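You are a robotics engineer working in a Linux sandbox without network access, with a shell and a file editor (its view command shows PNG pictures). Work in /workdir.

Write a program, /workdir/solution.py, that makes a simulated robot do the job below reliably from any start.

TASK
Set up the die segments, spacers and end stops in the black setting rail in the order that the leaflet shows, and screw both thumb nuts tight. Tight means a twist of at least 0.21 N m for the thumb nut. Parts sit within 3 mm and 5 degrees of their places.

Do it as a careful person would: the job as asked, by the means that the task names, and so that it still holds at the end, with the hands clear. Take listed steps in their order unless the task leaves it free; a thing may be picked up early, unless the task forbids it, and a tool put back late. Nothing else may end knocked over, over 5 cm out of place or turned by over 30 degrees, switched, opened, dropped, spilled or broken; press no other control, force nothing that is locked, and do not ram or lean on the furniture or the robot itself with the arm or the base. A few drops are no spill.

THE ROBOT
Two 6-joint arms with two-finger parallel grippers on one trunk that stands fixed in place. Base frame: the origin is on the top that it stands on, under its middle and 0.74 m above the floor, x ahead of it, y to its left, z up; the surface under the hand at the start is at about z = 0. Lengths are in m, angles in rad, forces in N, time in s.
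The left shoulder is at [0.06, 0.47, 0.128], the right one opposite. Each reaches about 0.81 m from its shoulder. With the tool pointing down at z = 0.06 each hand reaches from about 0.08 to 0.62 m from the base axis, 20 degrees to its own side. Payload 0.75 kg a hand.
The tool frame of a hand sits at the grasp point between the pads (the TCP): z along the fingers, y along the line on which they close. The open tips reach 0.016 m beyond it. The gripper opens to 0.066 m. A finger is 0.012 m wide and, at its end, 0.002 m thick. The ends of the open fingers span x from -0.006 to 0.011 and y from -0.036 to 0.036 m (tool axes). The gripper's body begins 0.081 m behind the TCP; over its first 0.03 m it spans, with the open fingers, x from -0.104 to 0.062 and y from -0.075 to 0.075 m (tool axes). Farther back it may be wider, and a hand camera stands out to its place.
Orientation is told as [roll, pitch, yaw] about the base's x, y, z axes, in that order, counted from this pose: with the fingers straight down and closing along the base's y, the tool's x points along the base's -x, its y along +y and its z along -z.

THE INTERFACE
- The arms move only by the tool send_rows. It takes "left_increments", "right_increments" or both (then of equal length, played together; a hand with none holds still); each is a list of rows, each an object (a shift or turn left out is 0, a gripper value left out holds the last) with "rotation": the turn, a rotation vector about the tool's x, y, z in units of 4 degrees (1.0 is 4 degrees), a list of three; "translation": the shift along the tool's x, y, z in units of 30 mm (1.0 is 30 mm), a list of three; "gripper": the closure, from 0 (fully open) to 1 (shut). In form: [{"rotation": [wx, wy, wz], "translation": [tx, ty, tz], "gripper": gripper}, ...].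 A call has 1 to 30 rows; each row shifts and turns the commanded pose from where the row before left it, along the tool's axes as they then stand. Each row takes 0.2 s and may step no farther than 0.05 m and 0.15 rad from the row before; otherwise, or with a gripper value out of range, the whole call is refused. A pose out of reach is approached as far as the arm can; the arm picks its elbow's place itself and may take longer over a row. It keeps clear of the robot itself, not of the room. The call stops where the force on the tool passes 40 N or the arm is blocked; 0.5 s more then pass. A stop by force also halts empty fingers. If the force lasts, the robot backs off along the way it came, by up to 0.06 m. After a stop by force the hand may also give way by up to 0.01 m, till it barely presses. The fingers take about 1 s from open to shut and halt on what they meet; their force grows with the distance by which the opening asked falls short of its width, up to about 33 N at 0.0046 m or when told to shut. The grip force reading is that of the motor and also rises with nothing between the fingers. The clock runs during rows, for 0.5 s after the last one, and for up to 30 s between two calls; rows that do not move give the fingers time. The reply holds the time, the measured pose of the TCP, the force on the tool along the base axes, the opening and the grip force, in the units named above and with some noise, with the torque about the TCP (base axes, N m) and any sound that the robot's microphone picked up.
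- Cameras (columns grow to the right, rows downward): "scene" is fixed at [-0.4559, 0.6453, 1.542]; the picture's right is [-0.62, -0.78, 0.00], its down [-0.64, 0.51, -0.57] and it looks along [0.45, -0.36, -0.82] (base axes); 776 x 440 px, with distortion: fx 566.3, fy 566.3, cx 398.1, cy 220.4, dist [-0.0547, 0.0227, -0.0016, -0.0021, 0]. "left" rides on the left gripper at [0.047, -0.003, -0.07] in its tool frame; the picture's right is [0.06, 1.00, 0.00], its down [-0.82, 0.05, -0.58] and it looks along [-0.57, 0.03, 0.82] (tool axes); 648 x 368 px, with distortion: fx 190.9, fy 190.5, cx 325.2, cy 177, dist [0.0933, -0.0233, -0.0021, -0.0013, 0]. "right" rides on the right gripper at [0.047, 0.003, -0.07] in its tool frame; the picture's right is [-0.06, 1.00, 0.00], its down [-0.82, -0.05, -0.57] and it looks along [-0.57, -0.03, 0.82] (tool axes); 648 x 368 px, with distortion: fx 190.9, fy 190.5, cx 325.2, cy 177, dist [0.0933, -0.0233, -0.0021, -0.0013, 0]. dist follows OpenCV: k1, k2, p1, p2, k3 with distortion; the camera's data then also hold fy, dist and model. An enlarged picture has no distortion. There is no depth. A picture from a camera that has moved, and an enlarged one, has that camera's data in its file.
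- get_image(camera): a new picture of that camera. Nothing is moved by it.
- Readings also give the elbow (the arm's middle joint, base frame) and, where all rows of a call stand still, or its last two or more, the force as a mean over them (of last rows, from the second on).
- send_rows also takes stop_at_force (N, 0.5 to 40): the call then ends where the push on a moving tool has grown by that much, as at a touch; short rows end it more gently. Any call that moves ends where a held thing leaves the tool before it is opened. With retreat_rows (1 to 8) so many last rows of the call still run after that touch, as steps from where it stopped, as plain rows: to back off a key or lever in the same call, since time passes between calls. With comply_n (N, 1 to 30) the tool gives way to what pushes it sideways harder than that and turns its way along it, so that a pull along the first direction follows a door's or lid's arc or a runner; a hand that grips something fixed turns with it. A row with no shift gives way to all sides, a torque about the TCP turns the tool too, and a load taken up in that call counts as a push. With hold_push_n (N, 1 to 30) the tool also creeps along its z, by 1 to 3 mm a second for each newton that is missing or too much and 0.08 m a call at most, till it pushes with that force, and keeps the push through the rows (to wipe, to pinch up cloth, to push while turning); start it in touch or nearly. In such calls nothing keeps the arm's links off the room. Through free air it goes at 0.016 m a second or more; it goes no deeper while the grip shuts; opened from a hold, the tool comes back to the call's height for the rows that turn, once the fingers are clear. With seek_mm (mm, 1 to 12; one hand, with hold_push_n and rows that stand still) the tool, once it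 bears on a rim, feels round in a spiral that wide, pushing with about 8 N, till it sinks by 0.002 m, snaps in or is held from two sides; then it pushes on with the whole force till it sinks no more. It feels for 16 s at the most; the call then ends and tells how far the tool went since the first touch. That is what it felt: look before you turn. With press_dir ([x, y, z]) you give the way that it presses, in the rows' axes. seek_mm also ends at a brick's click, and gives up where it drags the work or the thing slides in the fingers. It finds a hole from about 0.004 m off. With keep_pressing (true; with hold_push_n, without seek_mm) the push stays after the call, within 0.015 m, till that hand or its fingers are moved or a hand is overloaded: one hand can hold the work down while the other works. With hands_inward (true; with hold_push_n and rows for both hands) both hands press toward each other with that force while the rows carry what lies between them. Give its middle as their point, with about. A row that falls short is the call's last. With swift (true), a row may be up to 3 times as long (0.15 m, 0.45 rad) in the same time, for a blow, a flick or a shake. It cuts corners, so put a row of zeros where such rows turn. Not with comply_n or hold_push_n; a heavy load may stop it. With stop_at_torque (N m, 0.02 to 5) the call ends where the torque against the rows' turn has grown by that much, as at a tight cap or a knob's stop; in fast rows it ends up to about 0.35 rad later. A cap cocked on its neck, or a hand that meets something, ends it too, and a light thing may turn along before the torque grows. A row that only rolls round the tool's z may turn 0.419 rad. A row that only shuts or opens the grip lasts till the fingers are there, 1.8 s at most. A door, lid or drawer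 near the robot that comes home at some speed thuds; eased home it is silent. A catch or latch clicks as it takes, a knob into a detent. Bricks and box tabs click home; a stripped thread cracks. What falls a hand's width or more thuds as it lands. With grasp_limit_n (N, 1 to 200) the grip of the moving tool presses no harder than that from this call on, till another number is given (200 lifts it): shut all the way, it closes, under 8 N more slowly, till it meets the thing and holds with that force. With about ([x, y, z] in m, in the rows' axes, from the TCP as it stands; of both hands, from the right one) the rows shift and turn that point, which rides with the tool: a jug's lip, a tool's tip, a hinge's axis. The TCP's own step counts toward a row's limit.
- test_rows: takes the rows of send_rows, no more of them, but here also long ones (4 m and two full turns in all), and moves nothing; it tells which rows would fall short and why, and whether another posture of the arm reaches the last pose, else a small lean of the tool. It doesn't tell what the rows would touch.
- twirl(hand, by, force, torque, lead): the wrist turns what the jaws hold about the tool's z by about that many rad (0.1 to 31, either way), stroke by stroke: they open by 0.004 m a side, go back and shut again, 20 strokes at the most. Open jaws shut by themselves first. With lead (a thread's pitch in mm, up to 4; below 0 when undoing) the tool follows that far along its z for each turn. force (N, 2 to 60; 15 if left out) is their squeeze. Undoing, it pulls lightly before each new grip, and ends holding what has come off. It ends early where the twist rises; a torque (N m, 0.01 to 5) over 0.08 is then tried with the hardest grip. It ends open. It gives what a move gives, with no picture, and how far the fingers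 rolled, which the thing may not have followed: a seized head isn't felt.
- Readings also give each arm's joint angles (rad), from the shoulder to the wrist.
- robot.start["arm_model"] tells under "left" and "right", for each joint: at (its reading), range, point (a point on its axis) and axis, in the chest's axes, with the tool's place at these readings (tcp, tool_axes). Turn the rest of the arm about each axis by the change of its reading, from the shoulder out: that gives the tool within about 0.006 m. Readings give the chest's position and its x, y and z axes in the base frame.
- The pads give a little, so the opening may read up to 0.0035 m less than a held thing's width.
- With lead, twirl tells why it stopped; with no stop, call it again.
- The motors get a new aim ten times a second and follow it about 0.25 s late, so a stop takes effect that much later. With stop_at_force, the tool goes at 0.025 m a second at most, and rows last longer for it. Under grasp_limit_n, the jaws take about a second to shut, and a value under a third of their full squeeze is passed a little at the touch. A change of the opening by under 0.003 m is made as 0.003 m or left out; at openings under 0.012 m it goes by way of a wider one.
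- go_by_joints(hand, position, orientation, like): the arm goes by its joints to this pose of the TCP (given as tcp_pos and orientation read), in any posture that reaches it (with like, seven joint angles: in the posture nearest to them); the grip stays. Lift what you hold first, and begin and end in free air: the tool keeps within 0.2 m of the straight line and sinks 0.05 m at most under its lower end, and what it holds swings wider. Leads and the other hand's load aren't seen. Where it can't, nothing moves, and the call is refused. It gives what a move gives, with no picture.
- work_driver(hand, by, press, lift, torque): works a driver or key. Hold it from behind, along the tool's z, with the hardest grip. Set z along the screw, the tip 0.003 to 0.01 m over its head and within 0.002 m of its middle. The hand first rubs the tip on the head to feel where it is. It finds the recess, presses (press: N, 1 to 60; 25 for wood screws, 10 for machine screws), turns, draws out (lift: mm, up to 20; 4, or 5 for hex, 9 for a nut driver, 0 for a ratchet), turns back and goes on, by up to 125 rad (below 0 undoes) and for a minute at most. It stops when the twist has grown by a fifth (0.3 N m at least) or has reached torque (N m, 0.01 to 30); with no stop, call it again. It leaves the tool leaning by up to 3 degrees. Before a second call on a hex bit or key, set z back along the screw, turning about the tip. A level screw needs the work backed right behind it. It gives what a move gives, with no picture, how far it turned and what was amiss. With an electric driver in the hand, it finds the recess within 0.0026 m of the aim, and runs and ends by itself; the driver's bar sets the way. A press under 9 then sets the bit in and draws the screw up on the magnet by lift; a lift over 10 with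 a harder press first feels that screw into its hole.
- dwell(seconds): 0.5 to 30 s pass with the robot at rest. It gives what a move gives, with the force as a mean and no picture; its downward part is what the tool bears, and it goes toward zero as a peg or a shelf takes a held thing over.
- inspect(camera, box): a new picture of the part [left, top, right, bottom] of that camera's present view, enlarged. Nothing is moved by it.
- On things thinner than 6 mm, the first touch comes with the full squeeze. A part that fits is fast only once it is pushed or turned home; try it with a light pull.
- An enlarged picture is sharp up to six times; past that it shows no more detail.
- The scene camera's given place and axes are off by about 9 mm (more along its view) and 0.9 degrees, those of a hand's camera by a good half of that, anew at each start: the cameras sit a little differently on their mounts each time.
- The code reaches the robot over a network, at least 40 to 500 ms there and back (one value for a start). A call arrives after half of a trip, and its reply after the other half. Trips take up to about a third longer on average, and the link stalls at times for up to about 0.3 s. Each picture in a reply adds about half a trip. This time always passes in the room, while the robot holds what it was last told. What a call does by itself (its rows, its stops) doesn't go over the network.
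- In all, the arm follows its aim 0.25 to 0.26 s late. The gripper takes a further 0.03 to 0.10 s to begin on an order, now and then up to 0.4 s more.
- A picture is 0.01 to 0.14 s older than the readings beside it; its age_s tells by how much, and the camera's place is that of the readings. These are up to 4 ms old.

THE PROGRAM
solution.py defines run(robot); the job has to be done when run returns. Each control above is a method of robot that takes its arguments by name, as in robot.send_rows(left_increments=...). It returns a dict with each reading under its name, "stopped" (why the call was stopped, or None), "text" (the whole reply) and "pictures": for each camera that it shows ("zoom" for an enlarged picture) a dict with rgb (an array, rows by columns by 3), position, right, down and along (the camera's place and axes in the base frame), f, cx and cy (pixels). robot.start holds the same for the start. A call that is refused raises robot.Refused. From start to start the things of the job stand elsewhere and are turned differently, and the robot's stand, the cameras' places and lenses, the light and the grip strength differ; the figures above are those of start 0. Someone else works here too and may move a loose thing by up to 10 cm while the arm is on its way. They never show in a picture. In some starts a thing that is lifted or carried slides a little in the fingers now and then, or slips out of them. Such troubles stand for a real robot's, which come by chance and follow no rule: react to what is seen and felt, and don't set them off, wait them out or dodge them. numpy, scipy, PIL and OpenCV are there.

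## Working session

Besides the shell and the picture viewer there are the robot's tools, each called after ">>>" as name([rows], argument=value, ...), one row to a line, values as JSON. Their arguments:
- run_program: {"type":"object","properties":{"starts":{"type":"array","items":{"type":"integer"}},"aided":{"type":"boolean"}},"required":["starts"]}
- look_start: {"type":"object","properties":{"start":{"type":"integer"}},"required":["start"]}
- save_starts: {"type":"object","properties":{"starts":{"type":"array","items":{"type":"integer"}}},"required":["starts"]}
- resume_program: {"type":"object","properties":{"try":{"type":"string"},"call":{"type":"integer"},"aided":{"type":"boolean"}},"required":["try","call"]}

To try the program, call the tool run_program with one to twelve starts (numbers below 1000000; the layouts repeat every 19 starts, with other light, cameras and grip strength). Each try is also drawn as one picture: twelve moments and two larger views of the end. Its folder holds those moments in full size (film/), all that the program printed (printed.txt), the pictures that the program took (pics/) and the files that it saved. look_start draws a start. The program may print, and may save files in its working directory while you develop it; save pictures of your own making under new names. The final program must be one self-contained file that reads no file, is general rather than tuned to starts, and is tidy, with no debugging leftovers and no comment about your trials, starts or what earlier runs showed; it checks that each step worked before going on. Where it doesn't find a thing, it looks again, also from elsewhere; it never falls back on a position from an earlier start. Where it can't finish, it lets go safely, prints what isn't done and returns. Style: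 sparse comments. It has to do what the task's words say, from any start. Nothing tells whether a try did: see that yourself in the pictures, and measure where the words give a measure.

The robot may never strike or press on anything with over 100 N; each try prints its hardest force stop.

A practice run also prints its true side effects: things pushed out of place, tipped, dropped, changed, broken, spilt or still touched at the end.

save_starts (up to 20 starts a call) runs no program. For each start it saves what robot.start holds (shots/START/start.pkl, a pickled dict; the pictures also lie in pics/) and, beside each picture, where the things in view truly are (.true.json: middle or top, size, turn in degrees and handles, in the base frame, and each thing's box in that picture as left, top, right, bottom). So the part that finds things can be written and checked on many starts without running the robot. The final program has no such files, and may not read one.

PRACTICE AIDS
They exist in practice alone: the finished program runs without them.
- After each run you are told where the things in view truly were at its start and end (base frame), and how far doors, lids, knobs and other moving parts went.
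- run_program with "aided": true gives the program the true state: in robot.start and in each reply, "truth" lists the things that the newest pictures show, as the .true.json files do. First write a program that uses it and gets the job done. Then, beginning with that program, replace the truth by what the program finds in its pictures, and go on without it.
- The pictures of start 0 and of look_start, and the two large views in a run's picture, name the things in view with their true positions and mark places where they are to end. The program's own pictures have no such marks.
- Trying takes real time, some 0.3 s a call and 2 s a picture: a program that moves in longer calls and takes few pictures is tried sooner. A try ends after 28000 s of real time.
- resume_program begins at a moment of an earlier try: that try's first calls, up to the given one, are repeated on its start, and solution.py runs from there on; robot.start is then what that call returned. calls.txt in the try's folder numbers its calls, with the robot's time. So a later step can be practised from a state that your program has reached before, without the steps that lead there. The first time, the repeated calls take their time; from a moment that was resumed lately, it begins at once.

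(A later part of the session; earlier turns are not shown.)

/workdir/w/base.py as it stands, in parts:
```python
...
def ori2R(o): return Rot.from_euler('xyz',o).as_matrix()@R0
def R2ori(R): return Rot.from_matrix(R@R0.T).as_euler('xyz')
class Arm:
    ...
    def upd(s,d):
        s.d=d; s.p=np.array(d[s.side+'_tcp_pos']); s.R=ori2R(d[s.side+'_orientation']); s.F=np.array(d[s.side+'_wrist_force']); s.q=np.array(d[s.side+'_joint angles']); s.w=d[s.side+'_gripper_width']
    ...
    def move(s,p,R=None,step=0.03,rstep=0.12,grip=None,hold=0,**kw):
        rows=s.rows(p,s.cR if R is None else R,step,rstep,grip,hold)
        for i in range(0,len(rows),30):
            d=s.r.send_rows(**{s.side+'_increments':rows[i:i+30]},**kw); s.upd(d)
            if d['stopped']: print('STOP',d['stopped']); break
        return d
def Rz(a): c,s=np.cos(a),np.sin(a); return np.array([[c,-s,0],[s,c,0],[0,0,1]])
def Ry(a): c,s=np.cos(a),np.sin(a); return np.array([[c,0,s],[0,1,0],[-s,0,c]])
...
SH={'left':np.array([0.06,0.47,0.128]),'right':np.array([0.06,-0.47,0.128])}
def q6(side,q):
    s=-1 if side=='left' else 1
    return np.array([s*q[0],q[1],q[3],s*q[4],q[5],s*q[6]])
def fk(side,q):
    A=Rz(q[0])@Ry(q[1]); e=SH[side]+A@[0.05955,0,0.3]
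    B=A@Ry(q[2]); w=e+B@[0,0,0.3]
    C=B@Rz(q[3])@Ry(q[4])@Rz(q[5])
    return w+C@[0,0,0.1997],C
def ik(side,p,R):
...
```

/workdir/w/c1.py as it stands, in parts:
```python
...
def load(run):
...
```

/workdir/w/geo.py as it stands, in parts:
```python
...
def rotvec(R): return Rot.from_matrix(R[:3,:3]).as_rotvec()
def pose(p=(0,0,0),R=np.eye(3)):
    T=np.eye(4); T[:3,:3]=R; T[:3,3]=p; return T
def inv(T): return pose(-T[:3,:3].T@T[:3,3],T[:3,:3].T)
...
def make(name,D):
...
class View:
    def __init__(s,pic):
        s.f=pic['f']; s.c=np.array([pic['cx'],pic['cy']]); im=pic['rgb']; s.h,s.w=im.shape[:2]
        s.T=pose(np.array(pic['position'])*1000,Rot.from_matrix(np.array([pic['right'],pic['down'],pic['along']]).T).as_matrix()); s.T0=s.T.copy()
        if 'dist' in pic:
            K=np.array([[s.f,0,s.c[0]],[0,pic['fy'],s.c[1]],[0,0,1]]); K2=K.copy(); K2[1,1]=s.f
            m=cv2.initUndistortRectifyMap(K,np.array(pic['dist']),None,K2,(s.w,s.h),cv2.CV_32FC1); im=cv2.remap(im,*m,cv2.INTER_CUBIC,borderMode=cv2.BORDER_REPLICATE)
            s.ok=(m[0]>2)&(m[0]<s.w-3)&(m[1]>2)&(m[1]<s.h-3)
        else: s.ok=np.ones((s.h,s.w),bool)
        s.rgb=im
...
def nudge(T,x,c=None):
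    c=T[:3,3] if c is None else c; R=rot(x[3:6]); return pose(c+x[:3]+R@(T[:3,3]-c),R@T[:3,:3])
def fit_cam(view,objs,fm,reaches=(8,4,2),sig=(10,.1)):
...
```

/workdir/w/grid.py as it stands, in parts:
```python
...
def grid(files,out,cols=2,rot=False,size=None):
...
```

View /workdir/w/g.png

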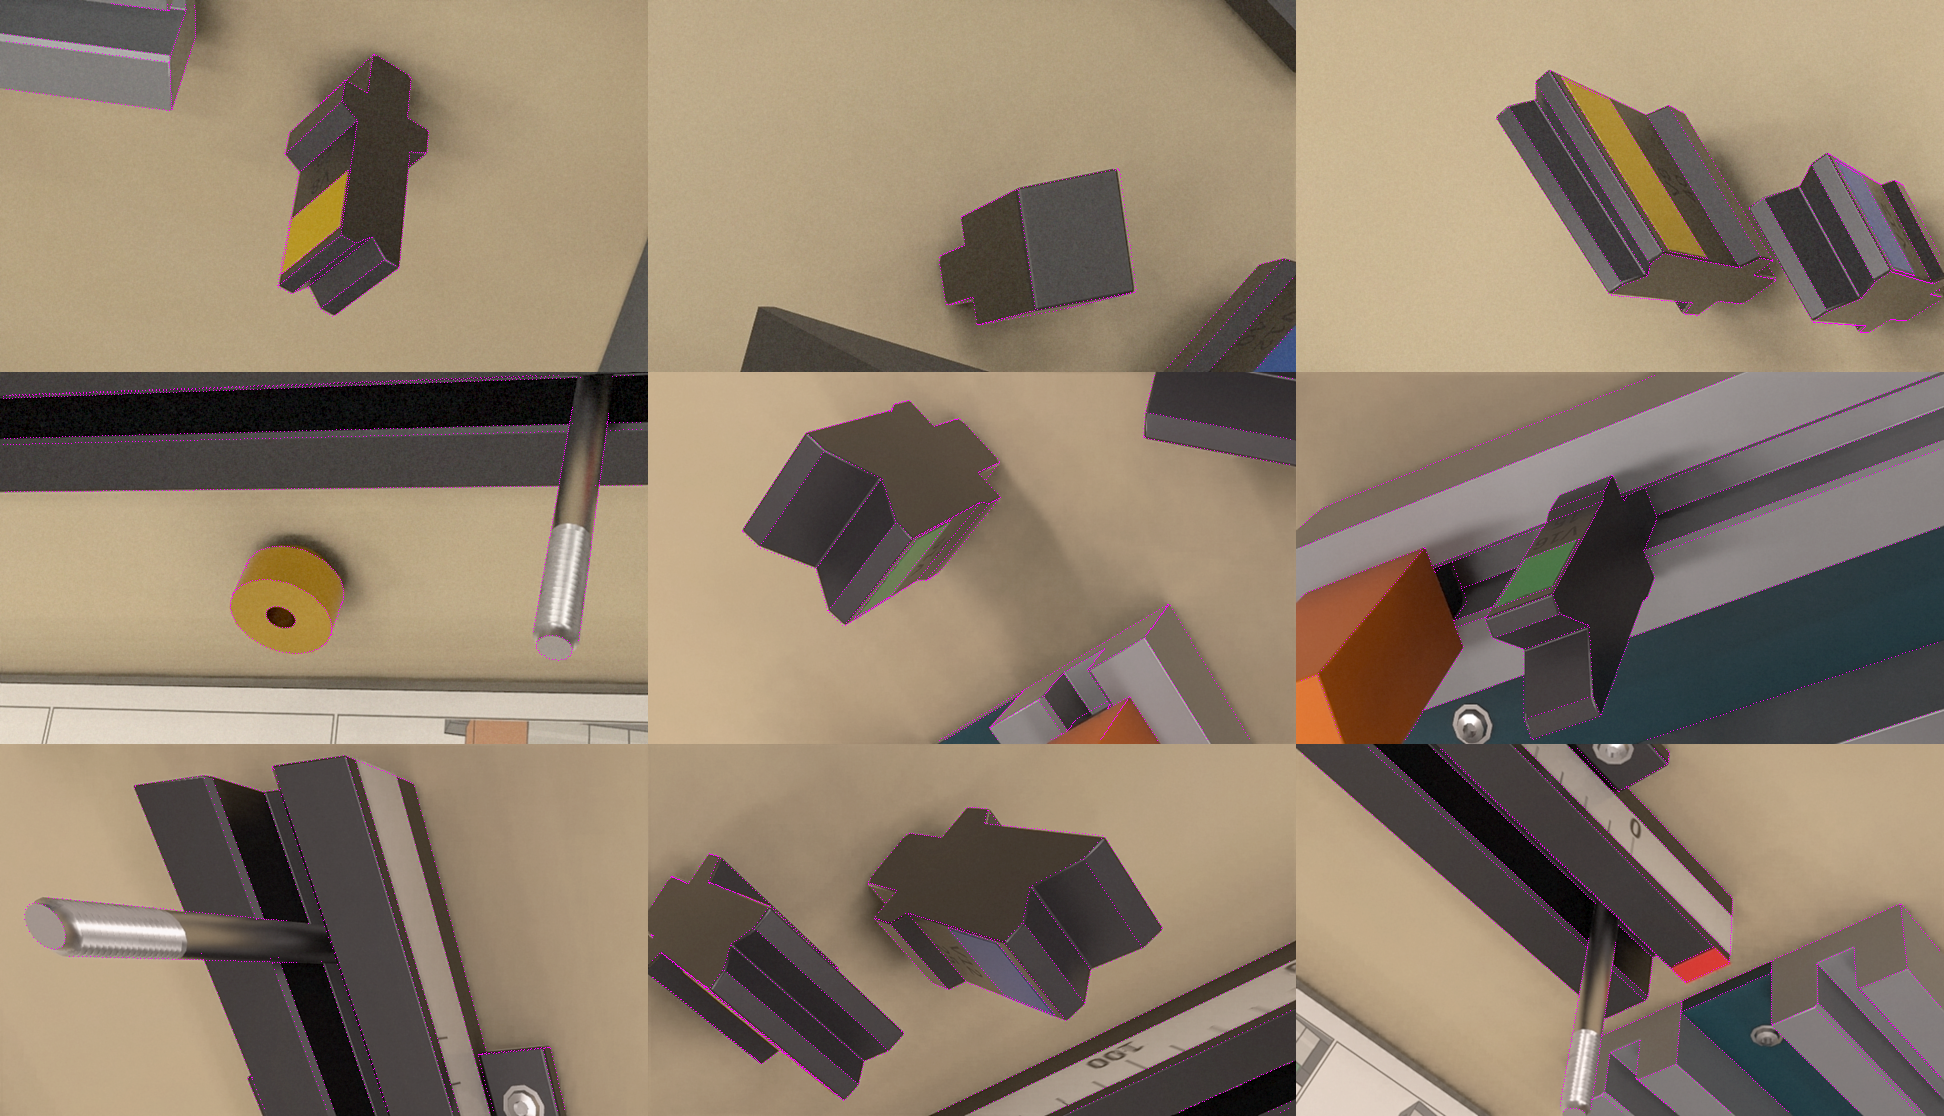

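```bash
cd /workdir; sed -i "s/s.c=np.array(\[pic\['cx'\],pic\['cy'\]\])/s.c=np.array([pic['cx'],pic['cy']])-.5/" w/geo.py; time python3 w/c2.py | tail -6; cat > w/k1.py <<'E'
import sys,pickle; sys.path.insert(0,'w')
from c1 import *; import base
from scipy.optimize import least_squares
data={}
D,IT=pickle.load(open('w/D.pkl','rb'))
for ri,run in enumerate(('005_start2','005_start3')):
    log,items,fm=load(run); cams=pickle.load(open(f'w/{run}.cam2','rb')); objs=[(make(n,D),T) for n,T in IT[ri]]
    for i,d in enumerate(log):
        if d['tag']!='cal': continue
        v=d['v']; v.T=cams[i]; n,q,H=fit_cam(v,objs,fm[d['side']],(2,)); s=d['side']; r=d['read']
        if n<300 or q<.5: continue
        data.setdefault((run,s),[]).append(dict(i=i,T=cams[i],Tw=v.T,T0=v.T0,q=base.q6(s,r[s+'_joint angles']),tcp=pose(np.array(r[s+'_tcp_pos'])*1000,base.ori2R(r[s+'_orientation'])),qc=base.ik(s,*d['cmd']),F=r[s+'_wrist_force'],M=r[s+'_moment']))
pickle.dump(data,open('w/kin.pkl','wb'))
E
python3 w/k1.py; cat > w/k2.py <<'E'
import sys,pickle; sys.path.insert(0,'w')
from geo import *; import base
from scipy.optimize import least_squares
np.set_printoptions(precision=2,suppress=True,linewidth=170)
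data=pickle.load(open('w/kin.pkl','rb'))
def FK(s,q): p,R=base.fk(s,q); return pose(p*1000,R)
def grav(q):
    def U(q):
        A=base.Ry(q[1]); e=A@[0.05955,0,0.3]; B=A@base.Ry(q[2]); w=e+B@[0,0,.3]; C=B@base.Rz(q[3])@base.Ry(q[4])@base.Rz(q[5])
        return 9.81*(0.8*(A@[.02,0,.26])[2]+.32*(e+B@[0,0,.105])[2]+.41*(e+B@[0,0,.25])[2]+0.75*(w+C@[0,0,.08])[2])
    return np.array([(U(q+1e-5*e)-U(q))/1e-5 for e in np.eye(6)])
if __name__=='__main__':
 for (run,s),L in data.items():
    X0=np.mean([inv(d['tcp'])@d['T0'] for d in L],0); X0[:3,:3]=Rot.from_matrix(X0[:3,:3]).as_matrix()
    for d in L:
        t=d['T0']@inv(X0); q=base.ik(s,t[:3,3]/1000,t[:3,:3]); d['qq']=d['q'] if q is None else q; d['g']=grav(d['qq'])
    print(run,s,len(L),X0[:3,3],'wide-vs-all',np.std([np.r_[d['T'][:3,3]-d['Tw'][:3,3],np.degrees(rotvec(d['T']@inv(d['Tw'])))] for d in L],0))
    for use in ('oc','ocg','ocgb','ocgbf','ocgbfB'):
        def res(x):
            o=[]
            for d in L:
                dq=x[:6]+('g' in use)*x[12:18]*d['g']+('b' in use)*x[18:24]*np.tanh(d['g']/.03)+('f' in use)*x[24:30]*(d['qq']-d['qc'])*57
                T=FK(s,d['qq']+np.radians(dq))@nudge(X0,np.r_[x[6:9],np.radians(x[9:12])])
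                if 'B' in use: T=nudge(T,np.r_[x[30:33],np.radians(x[33:36])],base.SH[s]*1000)
                o+=list(np.r_[T[:3,3]-d['T'][:3,3],np.degrees(rotvec(T@inv(d['T'])))*3])
            return np.r_[o,x*.1]
        r=least_squares(res,np.zeros(36),loss='soft_l1'); e=r.fun[:-36].reshape(-1,6)/[1,1,1,3,3,3]
        print(' ',use,e.std(0))
        if use in('ocgb','ocgbfB'): print('     ',*r.x.reshape(-1,6))
E
python3 w/k2.py
```

```text
3 0.8206786158090945 [-0.00240364 -0.06018434]
4 0.8183892391289086 [-0.02924814  0.05216429]
5 0.8124517279633764 [-0.02023027  0.00762338]
6 0.8098992522905185 [ 0.00475078 -0.00635267]
{'tw': 6.16, 'th': 14.99, 'tc': 0.67, 'sw': 12.91, 's1': 22.41, 's2': 25.55, 'H': 60.56, 'wy': 7.91, 'wb': 9.91, 'wg': 11.85, 'vy': 3.95, 'vb': 5.95, 'vg': 7.96, 'dy': 4.17, 'db': 6.22, 'dg': 8.45, 'b0': 40.88, 'b1': 57.64, 'bi': 0.82, 'rl': 189.96, 'rw': 23.96, 'rh': 27.5, 'sl': 6.77, 'ch': 1.11, 'rf': 10.0, 'sx': 159.85, 'sr': 3.93, 'st': 91.81, 'red': 8.13, 'sc0': 7.81, 'sc1': 24.25, 'lx': 119.89, 'll': 13.62, 'ly': 41.74, 'lh': 5.38, 'k0': 220.11, 'k2': 220.15, 'k3': 470.07, 'k1': 469.83, 'ky': 42.49, 'kw': 23.91, 'kh': 27.53, 'kf': 9.84, 'kb': 5.24, 'ks': 6.77, 'kc': 1.16, 'hole': 4.78, 'eh': 53.42, 'el': 18.0, 'ew': 12.93, 'ph': 42.28, 'pl': 10.0, 'pw': 12.75, 'nr': 14.82, 'nh': 17.64, 'n0': 5.5, 'nhole': 4.3, 'sth': 64.0, 'sc': 0.8}
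[('end stop', [317.6, 412.2, 20.0]), ('short yel', [317.4, 348.6, 13.0]), ('short blu', [402.3, 371.0, 13.1]), ('short gre', [317.4, -408.2, 13.0]), ('end stop', [317.6, -472.1, 19.9]), ('longest g', [402.7, -460.0, 12.9]), ('longest y', [402.4, 301.8, 13.1]), ('longest b', [402.6, -336.8, 13.0])]
005_start2 left 34 [ 47.58  -2.58 -69.54] wide-vs-all [0.72 0.55 0.41 0.11 0.17 0.04]
  oc [2.43 1.28 1.02 0.27 0.2  0.09]
  ocg [2.11 1.3  0.94 0.3  0.2  0.08]
  ocgb [2.11 1.3  0.94 0.3  0.2  0.08]
      [ 2.3  -0.   -0.37 -4.98  0.91  0.66] [-4.68  1.85  1.32 -0.3  -0.02 -0.65] [ 0.    0.07 -0.25  0.24  0.2   0.  ] [-0.    0.    0.37  0.03 -0.    0.  ] [0. 0. 0. 0. 0. 0.] [0. 0. 0. 0. 0. 0.]
  ocgbf [1.81 1.34 1.02 0.32 0.2  0.12]
  ocgbfB [0.42 0.62 0.27 0.1  0.08 0.06]
      [ 0.72 -0.19 -0.01 -4.71  0.7  -0.25] [-4.01  0.65  1.6  -0.33  0.05 -0.62] [-0.    0.01 -0.06 -0.15  0.33 -0.  ] [-0.    0.19  0.01  0.   -0.03 -0.  ] [-0.02 -0.   -0.01 -0.    0.01  0.01] [ 3.61  4.15  0.16 -0.41  0.36  0.72]
005_start2 right 35 [ 47.27   2.72 -70.2 ] wide-vs-all [0.64 0.55 0.48 0.12 0.16 0.05]
  oc [1.26 1.18 0.81 0.24 0.24 0.05]
  ocg [1.03 1.23 0.63 0.21 0.25 0.05]
  ocgb [1.03 1.24 0.63 0.21 0.25 0.05]
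      [-1.53  0.34 -0.75  2.83  1.35  0.13] [-2.77  1.86 -5.03 -0.26  0.09 -1.52] [ 0.    0.08 -0.31 -0.18 -0.23 -0.  ] [ 0.   -0.34  0.75 -0.01  0.07  0.  ] [0. 0. 0. 0. 0. 0.] [0. 0. 0. 0. 0. 0.]
  ocgbf [0.96 1.23 0.61 0.23 0.25 0.05]
  ocgbfB [0.83 0.51 0.43 0.2  0.2  0.04]
      [-0.46 -0.02  0.14  2.88  1.38  0.54] [-3.1   2.13 -5.62 -0.33  0.06 -1.33] [ 0.   -0.01  0.06  0.15 -0.24  0.  ] [ 0.    0.02 -0.14 -0.04  0.01  0.  ] [-0.04  0.   -0.03 -0.15 -0.17 -0.06] [ 4.79 -1.58 -1.11  0.17 -0.15 -0.46]
005_start3 left 34 [ 46.85  -2.09 -69.41] wide-vs-all [0.63 0.48 0.45 0.09 0.17 0.06]
  oc [0.73 0.36 0.43 0.13 0.08 0.05]
  ocg [0.72 0.36 0.42 0.13 0.09 0.05]
  ocgb [0.71 0.36 0.42 0.13 0.09 0.05]
      [-0.51 -0.08  0.59  1.04 -0.33  0.32] [-3.   -1.99  7.77  0.1   0.35  2.06] [ 0.    0.    0.28 -0.15  0.01 -0.  ] [-0.    0.08 -0.59  0.03 -0.02  0.  ] [0. 0. 0. 0. 0. 0.] [0. 0. 0. 0. 0. 0.]
  ocgbf [0.67 0.39 0.43 0.11 0.08 0.06]
  ocgbfB [0.36 0.33 0.25 0.06 0.07 0.04]
      [-0.2  -0.24  0.25  1.26 -0.36  0.42] [-2.97 -1.84  8.6   0.09  0.34  2.04] [-0.    0.    0.07 -0.29 -0.28 -0.  ] [ 0.    0.24 -0.25  0.02  0.02 -0.  ] [-0.01  0.02 -0.01 -0.01 -0.01 -0.03] [-1.03 -1.53  1.09  0.05  0.39 -0.2 ]
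005_start3 right 36 [ 47.55   2.69 -70.4 ] wide-vs-all [1.02 0.56 0.56 0.12 0.23 0.06]
  oc [0.55 2.93 1.68 0.16 0.16 0.11]
  ocg [0.65 2.82 0.72 0.2  0.26 0.08]
  ocgb [0.67 2.81 0.72 0.2  0.26 0.08]
      [ 0.15 -0.95  1.71  2.02 -3.14  1.03] [ 6.63  1.29 -2.19  0.38 -0.17  0.2 ] [ 0.   -0.12  0.46  0.08 -0.2  -0.  ] [ 0.    0.95 -1.71 -0.03 -0.04  0.  ] [0. 0. 0. 0. 0. 0.] [0. 0. 0. 0. 0. 0.]
  ocgbf [0.79 2.32 0.64 0.18 0.27 0.18]
  ocgbfB [0.45 0.42 0.3  0.09 0.1  0.04]
      [-0.33  0.07 -0.09  2.   -2.72  0.48] [ 6.42  0.88 -1.13  0.52 -0.15 -0.01] [-0.    0.01 -0.06  0.52  0.3   0.  ] [ 0.   -0.07  0.09 -0.05 -0.01 -0.  ] [-0.01 -0.02 -0.02  0.01  0.04  0.05] [-9.05 -0.96 -0.43  0.17 -0.06 -0.33]
real	2m6.758s
user	2m5.713s
sys	0m0.704s
```

```bash
cd /workdir; rm runs/005*/pics/*zoom*; cat w/base.py > solution.py; cat >> solution.py <<'E'
def run(robot):
    log=[]; J=[]
    L=Arm(robot,'left'); Rr=Arm(robot,'right')
    for A,sg in ((Rr,-1),(L,1)):
        p=[0.2,sg*0.2,0.16]; o=[0,0,-sg*1.57]
        d=robot.go_by_joints(hand=A.side,position=p,orientation=o); A.upd(d); A.cp=np.array(p); A.cR=ori2R(o)
        if sg==1: print(d['text'])
        for g in (0,0.4,0.8,1.0):
            d=A.move(A.cp,grip=g,hold=2); w=A.w; print(g,w,d[A.side+'_gripper_force'],d['time'])
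            d=robot.get_image(camera=A.side); log.append((A.side,w,d['pictures'][A.side]))
            d=robot.inspect(camera=A.side,box=[210,110,440,240]); log.append((A.side,w,d['pictures']['zoom']))
        A.move([0.35,sg*0.4,0.25],ori2R([0,0,0]),grip=0)
    print(robot.test_rows(left_increments=[{'translation':[1,0,0]}])['text'])
    print(robot.test_rows(left_increments=[{'translation':[-20,0,0]}])['text'])
    A=L
    for p in ([0.3,0.2,0.13],[0.33,0.0,0.13]):
        p=np.array(p); R=ori2R([0,0,-1.57]); A.move(p,R); q0=ik('left',p,R)
        for k in list(range(0,11))+list(range(9,-11,-1))+list(range(-9,11))+[10]*5+[0]*5:
            q=q0+k*0.004*np.array([1,1,-1,1,1,1]); pp,RR=fk('left',q); d=A.move(pp,RR); J.append((d['time'],q-q0,ik('left',A.p,A.R)-q0,A.F,d['left_moment'],q0))
    pickle.dump((log,J),open('log.pkl','wb'))
    print('\n'*3000)
E
```

```text
(no output)
```

>>> run_program(starts=[9], aided=true)

```text
start 9: the program ran to its end; ended at 131 s after 154 calls; force stops 0; side effects: none; picture: runs/006_start9/film.png
truly, at the start (base frame, m): end stop middle [0.318, 0.412, 0.047], turned -90.0 degrees; long yellow die segment middle [0.233, 0.391, 0.031], turned -91.0 degrees; short yellow die segment middle [0.317, 0.349, 0.044], turned -90.0 degrees; middle yellow die segment middle [0.489, 0.172, 0.031], turned -8.0 degrees; spacer block middle [0.4, 0.121, 0.022], turned -95.0 degrees; middle blue die segment middle [0.251, -0.317, 0.031], turned -147.0 degrees; long blue die segment middle [0.455, 0.502, 0.031], turned 80.0 degrees; short blue die segment middle [0.402, 0.371, 0.044], turned -90.0 degrees; spacer block middle [0.446, -0.365, 0.022], turned -155.0 degrees; short green die segment middle [0.317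, -0.408, 0.044], turned -90.0 degrees; middle green die segment middle [0.446, -0.262, 0.031], turned -12.0 degrees; long green die segment middle [0.427, -0.185, 0.031], turned -162.0 degrees; end stop middle [0.318, -0.472, 0.047], turned -90.0 degrees; thumb nut middle [0.187, -0.061, 0.009], turned 177.0 degrees; thumb nut middle [0.119, -0.29, 0.009], turned 102.0 degrees; longest yellow die segment middle [0.402, 0.302, 0.044], turned -90.0 degrees
truly, at the end (base frame, m): end stop middle [0.318, 0.412, 0.047], turned -90.0 degrees; long yellow die segment middle [0.233, 0.391, 0.031], turned -91.0 degrees; short yellow die segment middle [0.317, 0.349, 0.044], turned -90.0 degrees; middle yellow die segment middle [0.489, 0.172, 0.031], turned -8.0 degrees; spacer block middle [0.4, 0.121, 0.022], turned -95.0 degrees; middle blue die segment middle [0.251, -0.317, 0.031], turned -147.0 degrees; long blue die segment middle [0.455, 0.502, 0.031], turned 80.0 degrees; short blue die segment middle [0.402, 0.371, 0.044], turned -90.0 degrees; spacer block middle [0.446, -0.365, 0.022], turned -155.0 degrees; short green die segment middle [0.317, -0.408, 0.044], turned -90.0 degrees; middle green die segment middle [0.446, -0.262, 0.031], turned -12.0 degrees; long green die segment middle [0.427, -0.185, 0.031], turned -162.0 degrees; end stop middle [0.318, -0.472, 0.047], turned -90.0 degrees; thumb nut middle [0.187, -0.061, 0.009], turned 177.0 degrees; thumb nut middle [0.119, -0.29, 0.009], turned 102.0 degrees; longest green die segment middle [0.403, -0.46, 0.044], turned -90.0 degrees
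```

```bash
cd /workdir; grep -v '^$' runs/006_start9/printed.txt | grep -v -e '^right_' -e chest | cut -c1-400; cat > w/plot.py <<'E'
import numpy as np,cv2
def plot(series,W=620,H=300,title=''):
    im=np.full((H,W,3),255,np.uint8); X=np.concatenate([s[0] for s in series]); Y=np.concatenate([s[1] for s in series])
    f=lambda x,y:np.c_[40+(W-50)*(np.array(x)-X.min())/(np.ptp(X)+1e-9),H-15-(H-30)*(np.array(y)-Y.min())/(np.ptp(Y)+1e-9)].astype(np.int32)
    for y in np.linspace(Y.min(),Y.max(),5):
        p=f([X.min()],[y])[0]; cv2.line(im,(40,p[1]),(W,p[1]),(220,)*3); cv2.putText(im,f'{y:.3g}',(0,p[1]),0,.35,(0,0,0))
    for (x,y),c in zip(series,[(255,0,0),(0,0,255),(0,150,0),(0,0,0),(200,0,200),(0,180,180)]):
        P=f(x,y); cv2.polylines(im,[P],False,c)
        for p in P: cv2.circle(im,tuple(p),2,c,-1)
    cv2.putText(im,title+f' x {X.min():.3g}..{X.max():.3g}',(60,12),0,.4,(0,0,0)); return im
E
cat > w/f1.py <<'E'
import sys,pickle; sys.path.insert(0,'w')
from plot import *; from grid import grid
log,J=pickle.load(open('runs/006_start9/log.pkl','rb'))
t=np.array([j[0] for j in J]); c=np.array([j[1] for j in J])*1000; q=np.array([j[2] for j in J])*1000
grid([plot([(t,c[:,k]),(t,q[:,k]),(t,c[:,k]-q[:,k])],title=str(k)) for k in range(6)],'w/g.png',2)
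grid([(255*(l[2]['rgb'][:,:,::-1]/255.)**.6).astype(np.uint8) for l in [log[i] for i in (8,9,11,15)]],'w/h.png',2)
E
python3 w/f1.py
```

```text
0 0.0659 0.0 3.3
0.4 0.04 0.0 5.3
0.8 0.0131 0.2 7.3
1.0 0.0 25.9 8.9
time: 14.4
left_tcp_pos: [0.2011, 0.1991, 0.1518]
left_orientation: [-0.016, 0.031, -1.564]
left_wrist_force: [4.3, -6.9, 1.7]
left_moment: [0.13, 0.09, -0.01]
left_gripper_width: 0.0659
left_gripper_force: 0.1
left_joint angles: [1.091, -0.119, 0.0, 1.965, 0.0, 1.332, -0.473]
left_elbow: [0.0711, 0.449, 0.4331]
0 0.0659 0.1 15.6
0.4 0.04 0.1 17.5
0.8 0.0131 0.1 19.4
1.0 0.0 26.1 21.1
every row is in reach
left hand would fall short: row 1 (row 1: the arm is stretched; short by 0.381 m and 0.0 rad; no clear posture reaches the last pose from here)
```

View /workdir/w/g.png

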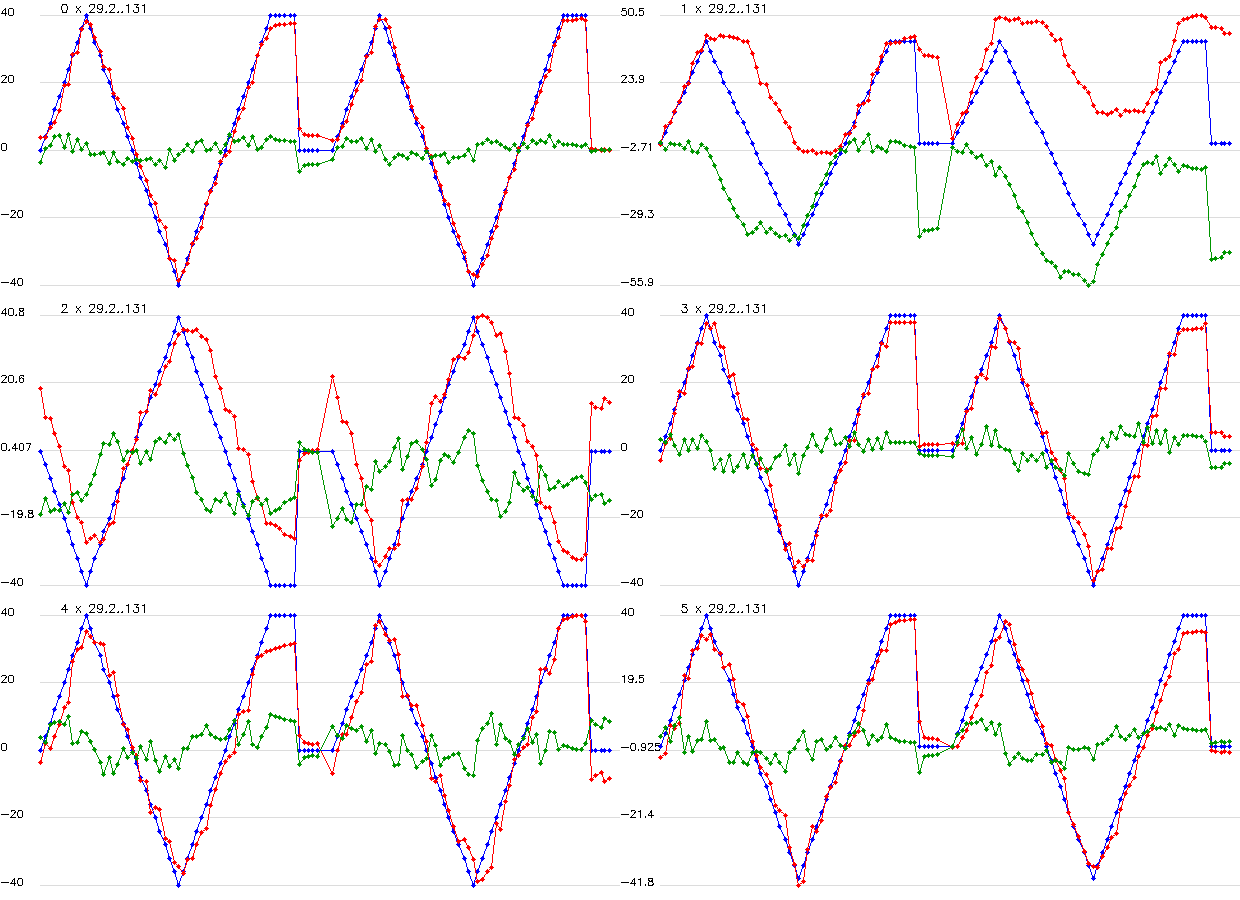

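View /workdir/w/h.png

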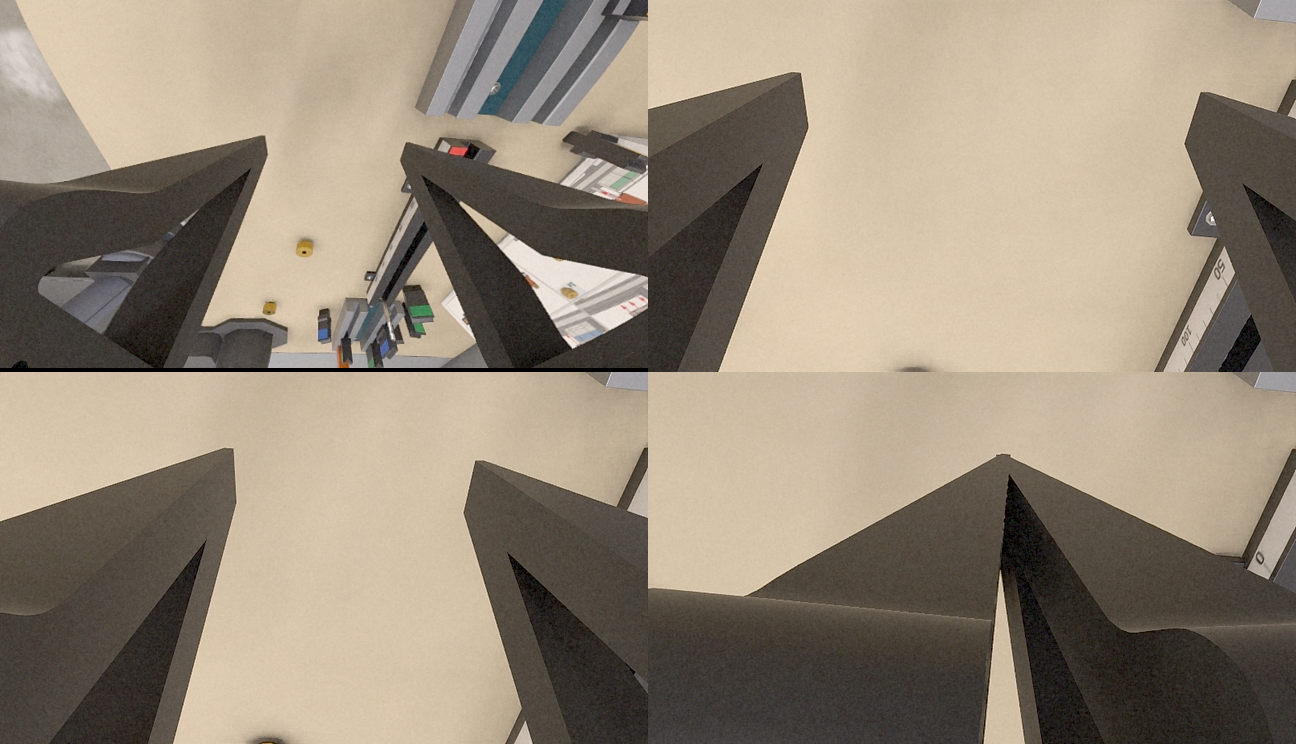

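```bash
cd /workdir; cat > w/f2.py <<'E'
import sys,pickle; sys.path.insert(0,'w')
from plot import *; from grid import grid; from base import *
np.set_printoptions(precision=2,suppress=True,linewidth=170)
log,J=pickle.load(open('runs/006_start9/log.pkl','rb'))
def jac(q):
    p,R=fk('left',q); o=[]
    for e in np.eye(6):
        p2,R2=fk('left',q+1e-6*e); o.append(np.r_[p2-p,Rot.from_matrix(R2@R.T).as_rotvec()]/1e-6)
    return np.array(o).T
t=np.array([j[0] for j in J]); c=np.array([j[1] for j in J])*1000; q=np.array([j[2] for j in J])*1000
tau=np.array([jac(j[5]+j[2]).T@np.r_[j[3],j[4]] for j in J])
grid([plot([((c-q)[:61,k],tau[:61,k]),((c-q)[61:,k],tau[61:,k])],title=str(k),H=220) for k in range(6)],'w/g.png',2)
for i in range(31,52): print((c-q)[i], jac(J[i][5]+J[i][2])@(q[i]-q[i-1]-c[i]+c[i-1]))
E
python3 w/f2.py
```

```text
[ -0.09 -32.55  -0.54  -1.51   0.54   4.66] [-1.43 -0.57  0.33 -7.35  0.36  3.51]
[  1.69 -28.7   -4.31   0.61   0.41  -0.81] [-1.53  0.23  0.33 -1.37  1.45 -6.51]
[ -0.3  -25.    -7.92   4.61   4.12  -3.79] [-0.22  0.22  0.32 -5.35  0.34  0.5 ]
[  2.34 -19.98 -12.38   1.35   4.11   1.51] [-1.11  0.81  0.52  1.66 -2.63  1.54]
[  2.9  -16.33 -14.44  -0.56   4.52   2.21] [-0.21  0.5   0.71 -0.35 -2.66 -0.51]
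[ -0.27 -12.25 -17.48   3.38   7.35  -0.92] [ 0.09  0.49  0.61 -5.39  0.25  1.44]
[  0.29  -7.84 -18.1    6.05   4.58   0.21] [-1.    0.08  1.41 -2.4   1.25  1.43]
[  1.92  -5.09 -14.42   1.61   3.65   2.76] [ 0.8  -0.53  2.01 -1.37 -6.77 -0.57]
[ -0.71  -2.48 -14.88   1.95   3.1    0.37] [ 0.5   0.76  0.8  -1.43 -0.8   0.36]
[  1.66  -3.43 -12.6    3.79   3.5   -0.53] [-0.39 -1.36  0.3  -2.45  0.16 -2.66]
[  4.47   0.32 -15.94   1.1    6.     3.45] [-0.69  0.03  0.4  -0.47 -3.88  0.27]
[  2.45   1.3  -18.58   5.22   8.85   4.41] [-0.19  0.13 -0.4  -3.47  2.09  4.34]
[  2.75  -2.76 -12.79   1.51   1.53   7.21] [0.62 0.21 0.2  6.54 1.06 1.34]
[  3.68   0.34 -16.42  -0.57   4.46   5.04] [-0.28  0.4   0.09 -0.47 -2.99 -3.83]
[  1.46   3.35 -19.15   3.19   8.31   0.89] [ 0.03  0.09  0.29 -5.49 -0.04 -0.75]
[  3.86  -3.12 -14.96   0.17   1.65   3.56] [-0.27 -0.12 -1.11  8.55  3.82 -0.59]
[  0.05  -1.16 -13.9    3.29   0.63   1.97] [ 0.63  0.46  0.99 -3.48  0.85  3.27]
[  0.75  -2.07 -15.98   0.49   4.02   2.79] [ 0.24  0.15 -0.91  1.5  -2.21 -0.91]
[  3.06  -3.19 -14.34   5.27   6.81   6.87] [-0.55 -1.97 -0.01 -5.48  0.8   3.26]
[  3.99   0.8  -18.51   2.15  10.43   2.9 ] [-0.15  0.53  0.29 -0.52 -4.24 -6.05]
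[  3.22   0.5  -17.75   2.12  10.01   2.13] [0.3 0.1 0.1 0.  0.  0. ]
```

View /workdir/w/g.png

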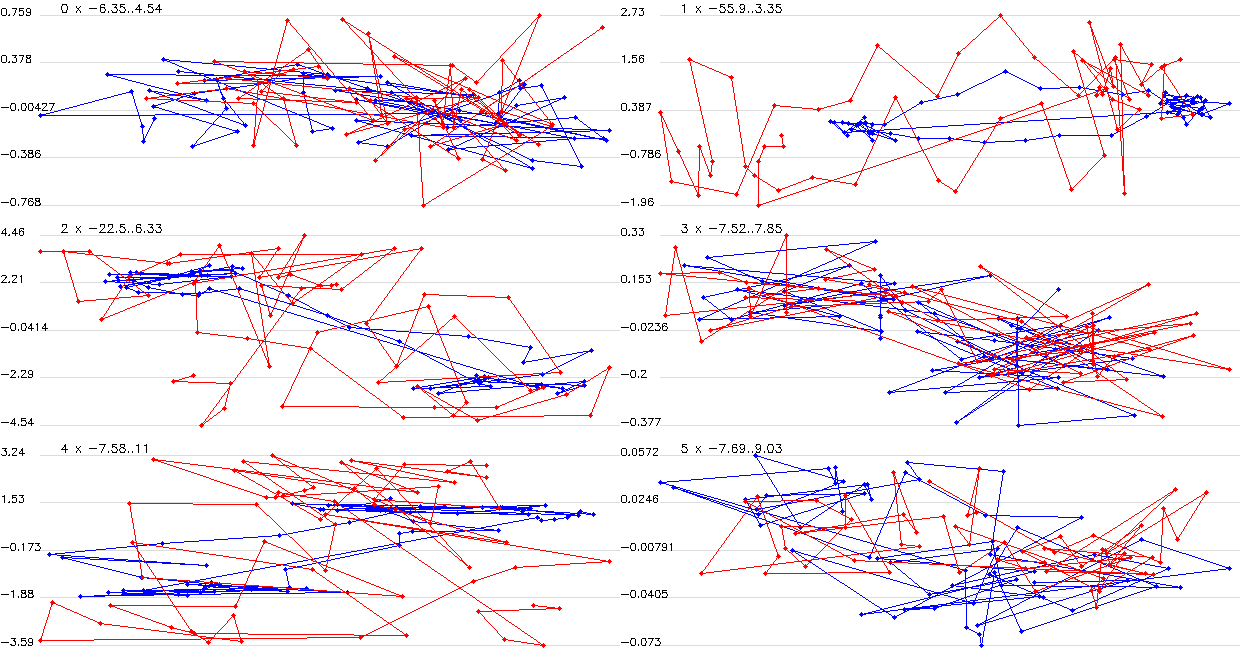

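```bash
cd /workdir; cat > w/f3.py <<'E'
import sys,pickle; sys.path.insert(0,'w')
from base import *
np.set_printoptions(precision=1,suppress=True,linewidth=170)
log,J=pickle.load(open('runs/006_start9/log.pkl','rb'))
for i in list(range(2,22))+list(range(40,52)):
    j=J[i]; pc,Rc=fk('left',j[5]+j[1]); p,R=fk('left',j[5]+j[2])
    print(i,pc*1000,R2ori(Rc)*1000,'|',(p-pc)*1000,R2ori(R)*1000,(R2ori(R)-R2ori(Rc))*1000,j[3])
E
python3 w/f3.py
```

```text
2 [303.8 202.4 129.4] [    0.3    11.  -1572.5] | [-3.6  1.9 -5.1] [  -10.    16. -1571.] [-10.3   5.    1.5] [-5.3  5.  -2.2]
3 [305.7 203.6 129.1] [    0.3    16.6 -1573.7] | [-3.6  1.5 -5.1] [   -7.    23. -1571.] [-7.3  6.4  2.7] [-5.1  5.3 -2.4]
4 [307.6 204.8 128.8] [    0.4    22.1 -1574.9] | [-3.4  1.7 -5.1] [   -5.    30. -1571.] [-5.4  7.9  3.9] [-5.7  5.1 -2. ]
5 [309.5 206.  128.5] [    0.3    27.6 -1576.1] | [-2.8  1.7 -5.2] [   -9.    33. -1578.] [-9.3  5.4 -1.9] [-5.8  5.1 -1.6]
6 [311.3 207.3 128.2] [    0.3    33.1 -1577.3] | [-3.5  1.4 -5. ] [   -5.    39. -1579.] [-5.3  5.9 -1.7] [-4.7  4.2 -1.2]
7 [313.2 208.5 127.9] [    0.1    38.7 -1578.4] | [-2.7  2.2 -4.8] [  -12.    47. -1579.] [-12.1   8.3  -0.6] [-5.8  5.6 -2.6]
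8 [315.1 209.8 127.6] [   -0.     44.2 -1579.6] | [-3.1  1.5 -4.8] [  -10.    54. -1581.] [-10.    9.8  -1.4] [-6.8  5.1 -1.9]
9 [316.9 211.1 127.3] [   -0.2    49.8 -1580.7] | [-2.9  1.7 -4.4] [  -10.    54. -1578.] [-9.8  4.2  2.7] [-5.2  6.  -2. ]
10 [318.8 212.4 127. ] [   -0.5    55.3 -1581.8] | [-2.8  1.2 -4.4] [   -9.    61. -1576.] [-8.5  5.7  5.8] [-5.4  5.7 -2.2]
11 [316.9 211.1 127.3] [   -0.2    49.8 -1580.7] | [-1.3  2.1 -4.7] [   -9.    59. -1578.] [-8.8  9.2  2.7] [-2.9  4.  -0.9]
12 [315.1 209.8 127.6] [   -0.     44.2 -1579.6] | [-0.3  2.5 -5.1] [   -7.    59. -1578.] [-7.  14.8  1.6] [-0.2  0.9  1.2]
13 [313.2 208.5 127.9] [    0.1    38.7 -1578.4] | [-0.   1.4 -5.4] [  -11.    54. -1579.] [-11.1  15.3  -0.6] [ 0.2 -0.7  1.2]
14 [311.3 207.3 128.2] [    0.3    33.1 -1577.3] | [ 0.6  1.6 -5.8] [  -11.    54. -1579.] [-11.3  20.9  -1.7] [ 1.2 -1.7  1.2]
15 [309.5 206.  128.5] [    0.3    27.6 -1576.1] | [ 1.3  1.2 -7.5] [  -14.    45. -1578.] [-14.3  17.4  -1.9] [ 3.9 -2.4  1.4]
16 [307.6 204.8 128.8] [    0.4    22.1 -1574.9] | [ 1.2  0.9 -7.8] [  -14.    46. -1581.] [-14.4  23.9  -6.1] [ 2.5 -1.4  1.1]
17 [305.7 203.6 129.1] [    0.3    16.6 -1573.7] | [ 1.5  1.5 -9.7] [  -17.    42. -1574.] [-17.3  25.4  -0.3] [ 4.9 -4.6  1.1]
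18 [303.8 202.4 129.4] [    0.3    11.  -1572.5] | [  0.7   1.8 -12.3] [  -22.    37. -1574.] [-22.3  26.   -1.5] [ 6.3 -6.7  0.7]
19 [301.9 201.2 129.7] [    0.2     5.5 -1571.3] | [  1.    1.7 -13. ] [  -22.    37. -1576.] [-22.2  31.5  -4.7] [ 5.  -6.1  0.3]
20 [300. 200. 130.] [    0.     0. -1570.] | [  0.9   1.3 -12.8] [  -23.    28. -1569.] [-23.  28.   1.] [ 5.4 -7.1  0.1]
21 [298.1 198.8 130.3] [   -0.2    -5.5 -1568.7] | [  1.    1.6 -12.1] [  -21.    24. -1569.] [-20.8  29.5  -0.3] [ 5.9 -6.5  0.5]
40 [300. 200. 130.] [    0.     0. -1570.] | [-3.   1.4 -4.8] [  -11.     7. -1571.] [-11.   7.  -1.] [-4.8  5.2 -2.4]
41 [301.9 201.2 129.7] [    0.2     5.5 -1571.3] | [-3.7  1.4 -4.4] [   -7.    12. -1572.] [-7.2  6.5 -0.7] [-5.   4.4 -2.4]
42 [303.8 202.4 129.4] [    0.3    11.  -1572.5] | [-3.9  1.5 -4.8] [   -9.    14. -1569.] [-9.3  3.   3.5] [-5.4  5.5 -0.8]
43 [305.7 203.6 129.1] [    0.3    16.6 -1573.7] | [-3.3  1.7 -4.6] [  -10.    26. -1569.] [-10.3   9.4   4.7] [-4.9  5.4 -1.7]
44 [307.6 204.8 128.8] [    0.4    22.1 -1574.9] | [-3.6  2.1 -4.5] [   -7.    31. -1574.] [-7.4  8.9  0.9] [-4.3  5.  -1.1]
45 [309.5 206.  128.5] [    0.3    27.6 -1576.1] | [-3.6  2.2 -4.2] [   -7.    31. -1576.] [-7.3  3.4  0.1] [-5.1  4.  -1.9]
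46 [311.3 207.3 128.2] [    0.3    33.1 -1577.3] | [-3.8  2.  -5.3] [  -11.    45. -1578.] [-11.3  11.9  -0.7] [-5.5  4.7 -2. ]
47 [313.2 208.5 127.9] [    0.1    38.7 -1578.4] | [-3.2  2.5 -4.3] [  -12.    47. -1576.] [-12.1   8.3   2.4] [-5.7  6.1 -2.4]
48 [315.1 209.8 127.6] [   -0.     44.2 -1579.6] | [-3.   2.6 -5.2] [  -10.    54. -1578.] [-10.    9.8   1.6] [-5.3  5.7 -1.1]
49 [316.9 211.1 127.3] [   -0.2    49.8 -1580.7] | [-3.5  0.6 -5.2] [  -11.    54. -1576.] [-10.8   4.2   4.7] [-6.4  4.8 -1.3]
50 [318.8 212.4 127. ] [   -0.5    55.3 -1581.8] | [-3.7  1.1 -4.9] [   -7.    59. -1583.] [-6.5  3.7 -1.2] [-5.5  3.5 -2. ]
51 [318.8 212.4 127. ] [   -0.5    55.3 -1581.8] | [-3.4  1.2 -4.8] [   -7.    59. -1583.] [-6.5  3.7 -1.2] [-4.5  5.2 -1.5]
```

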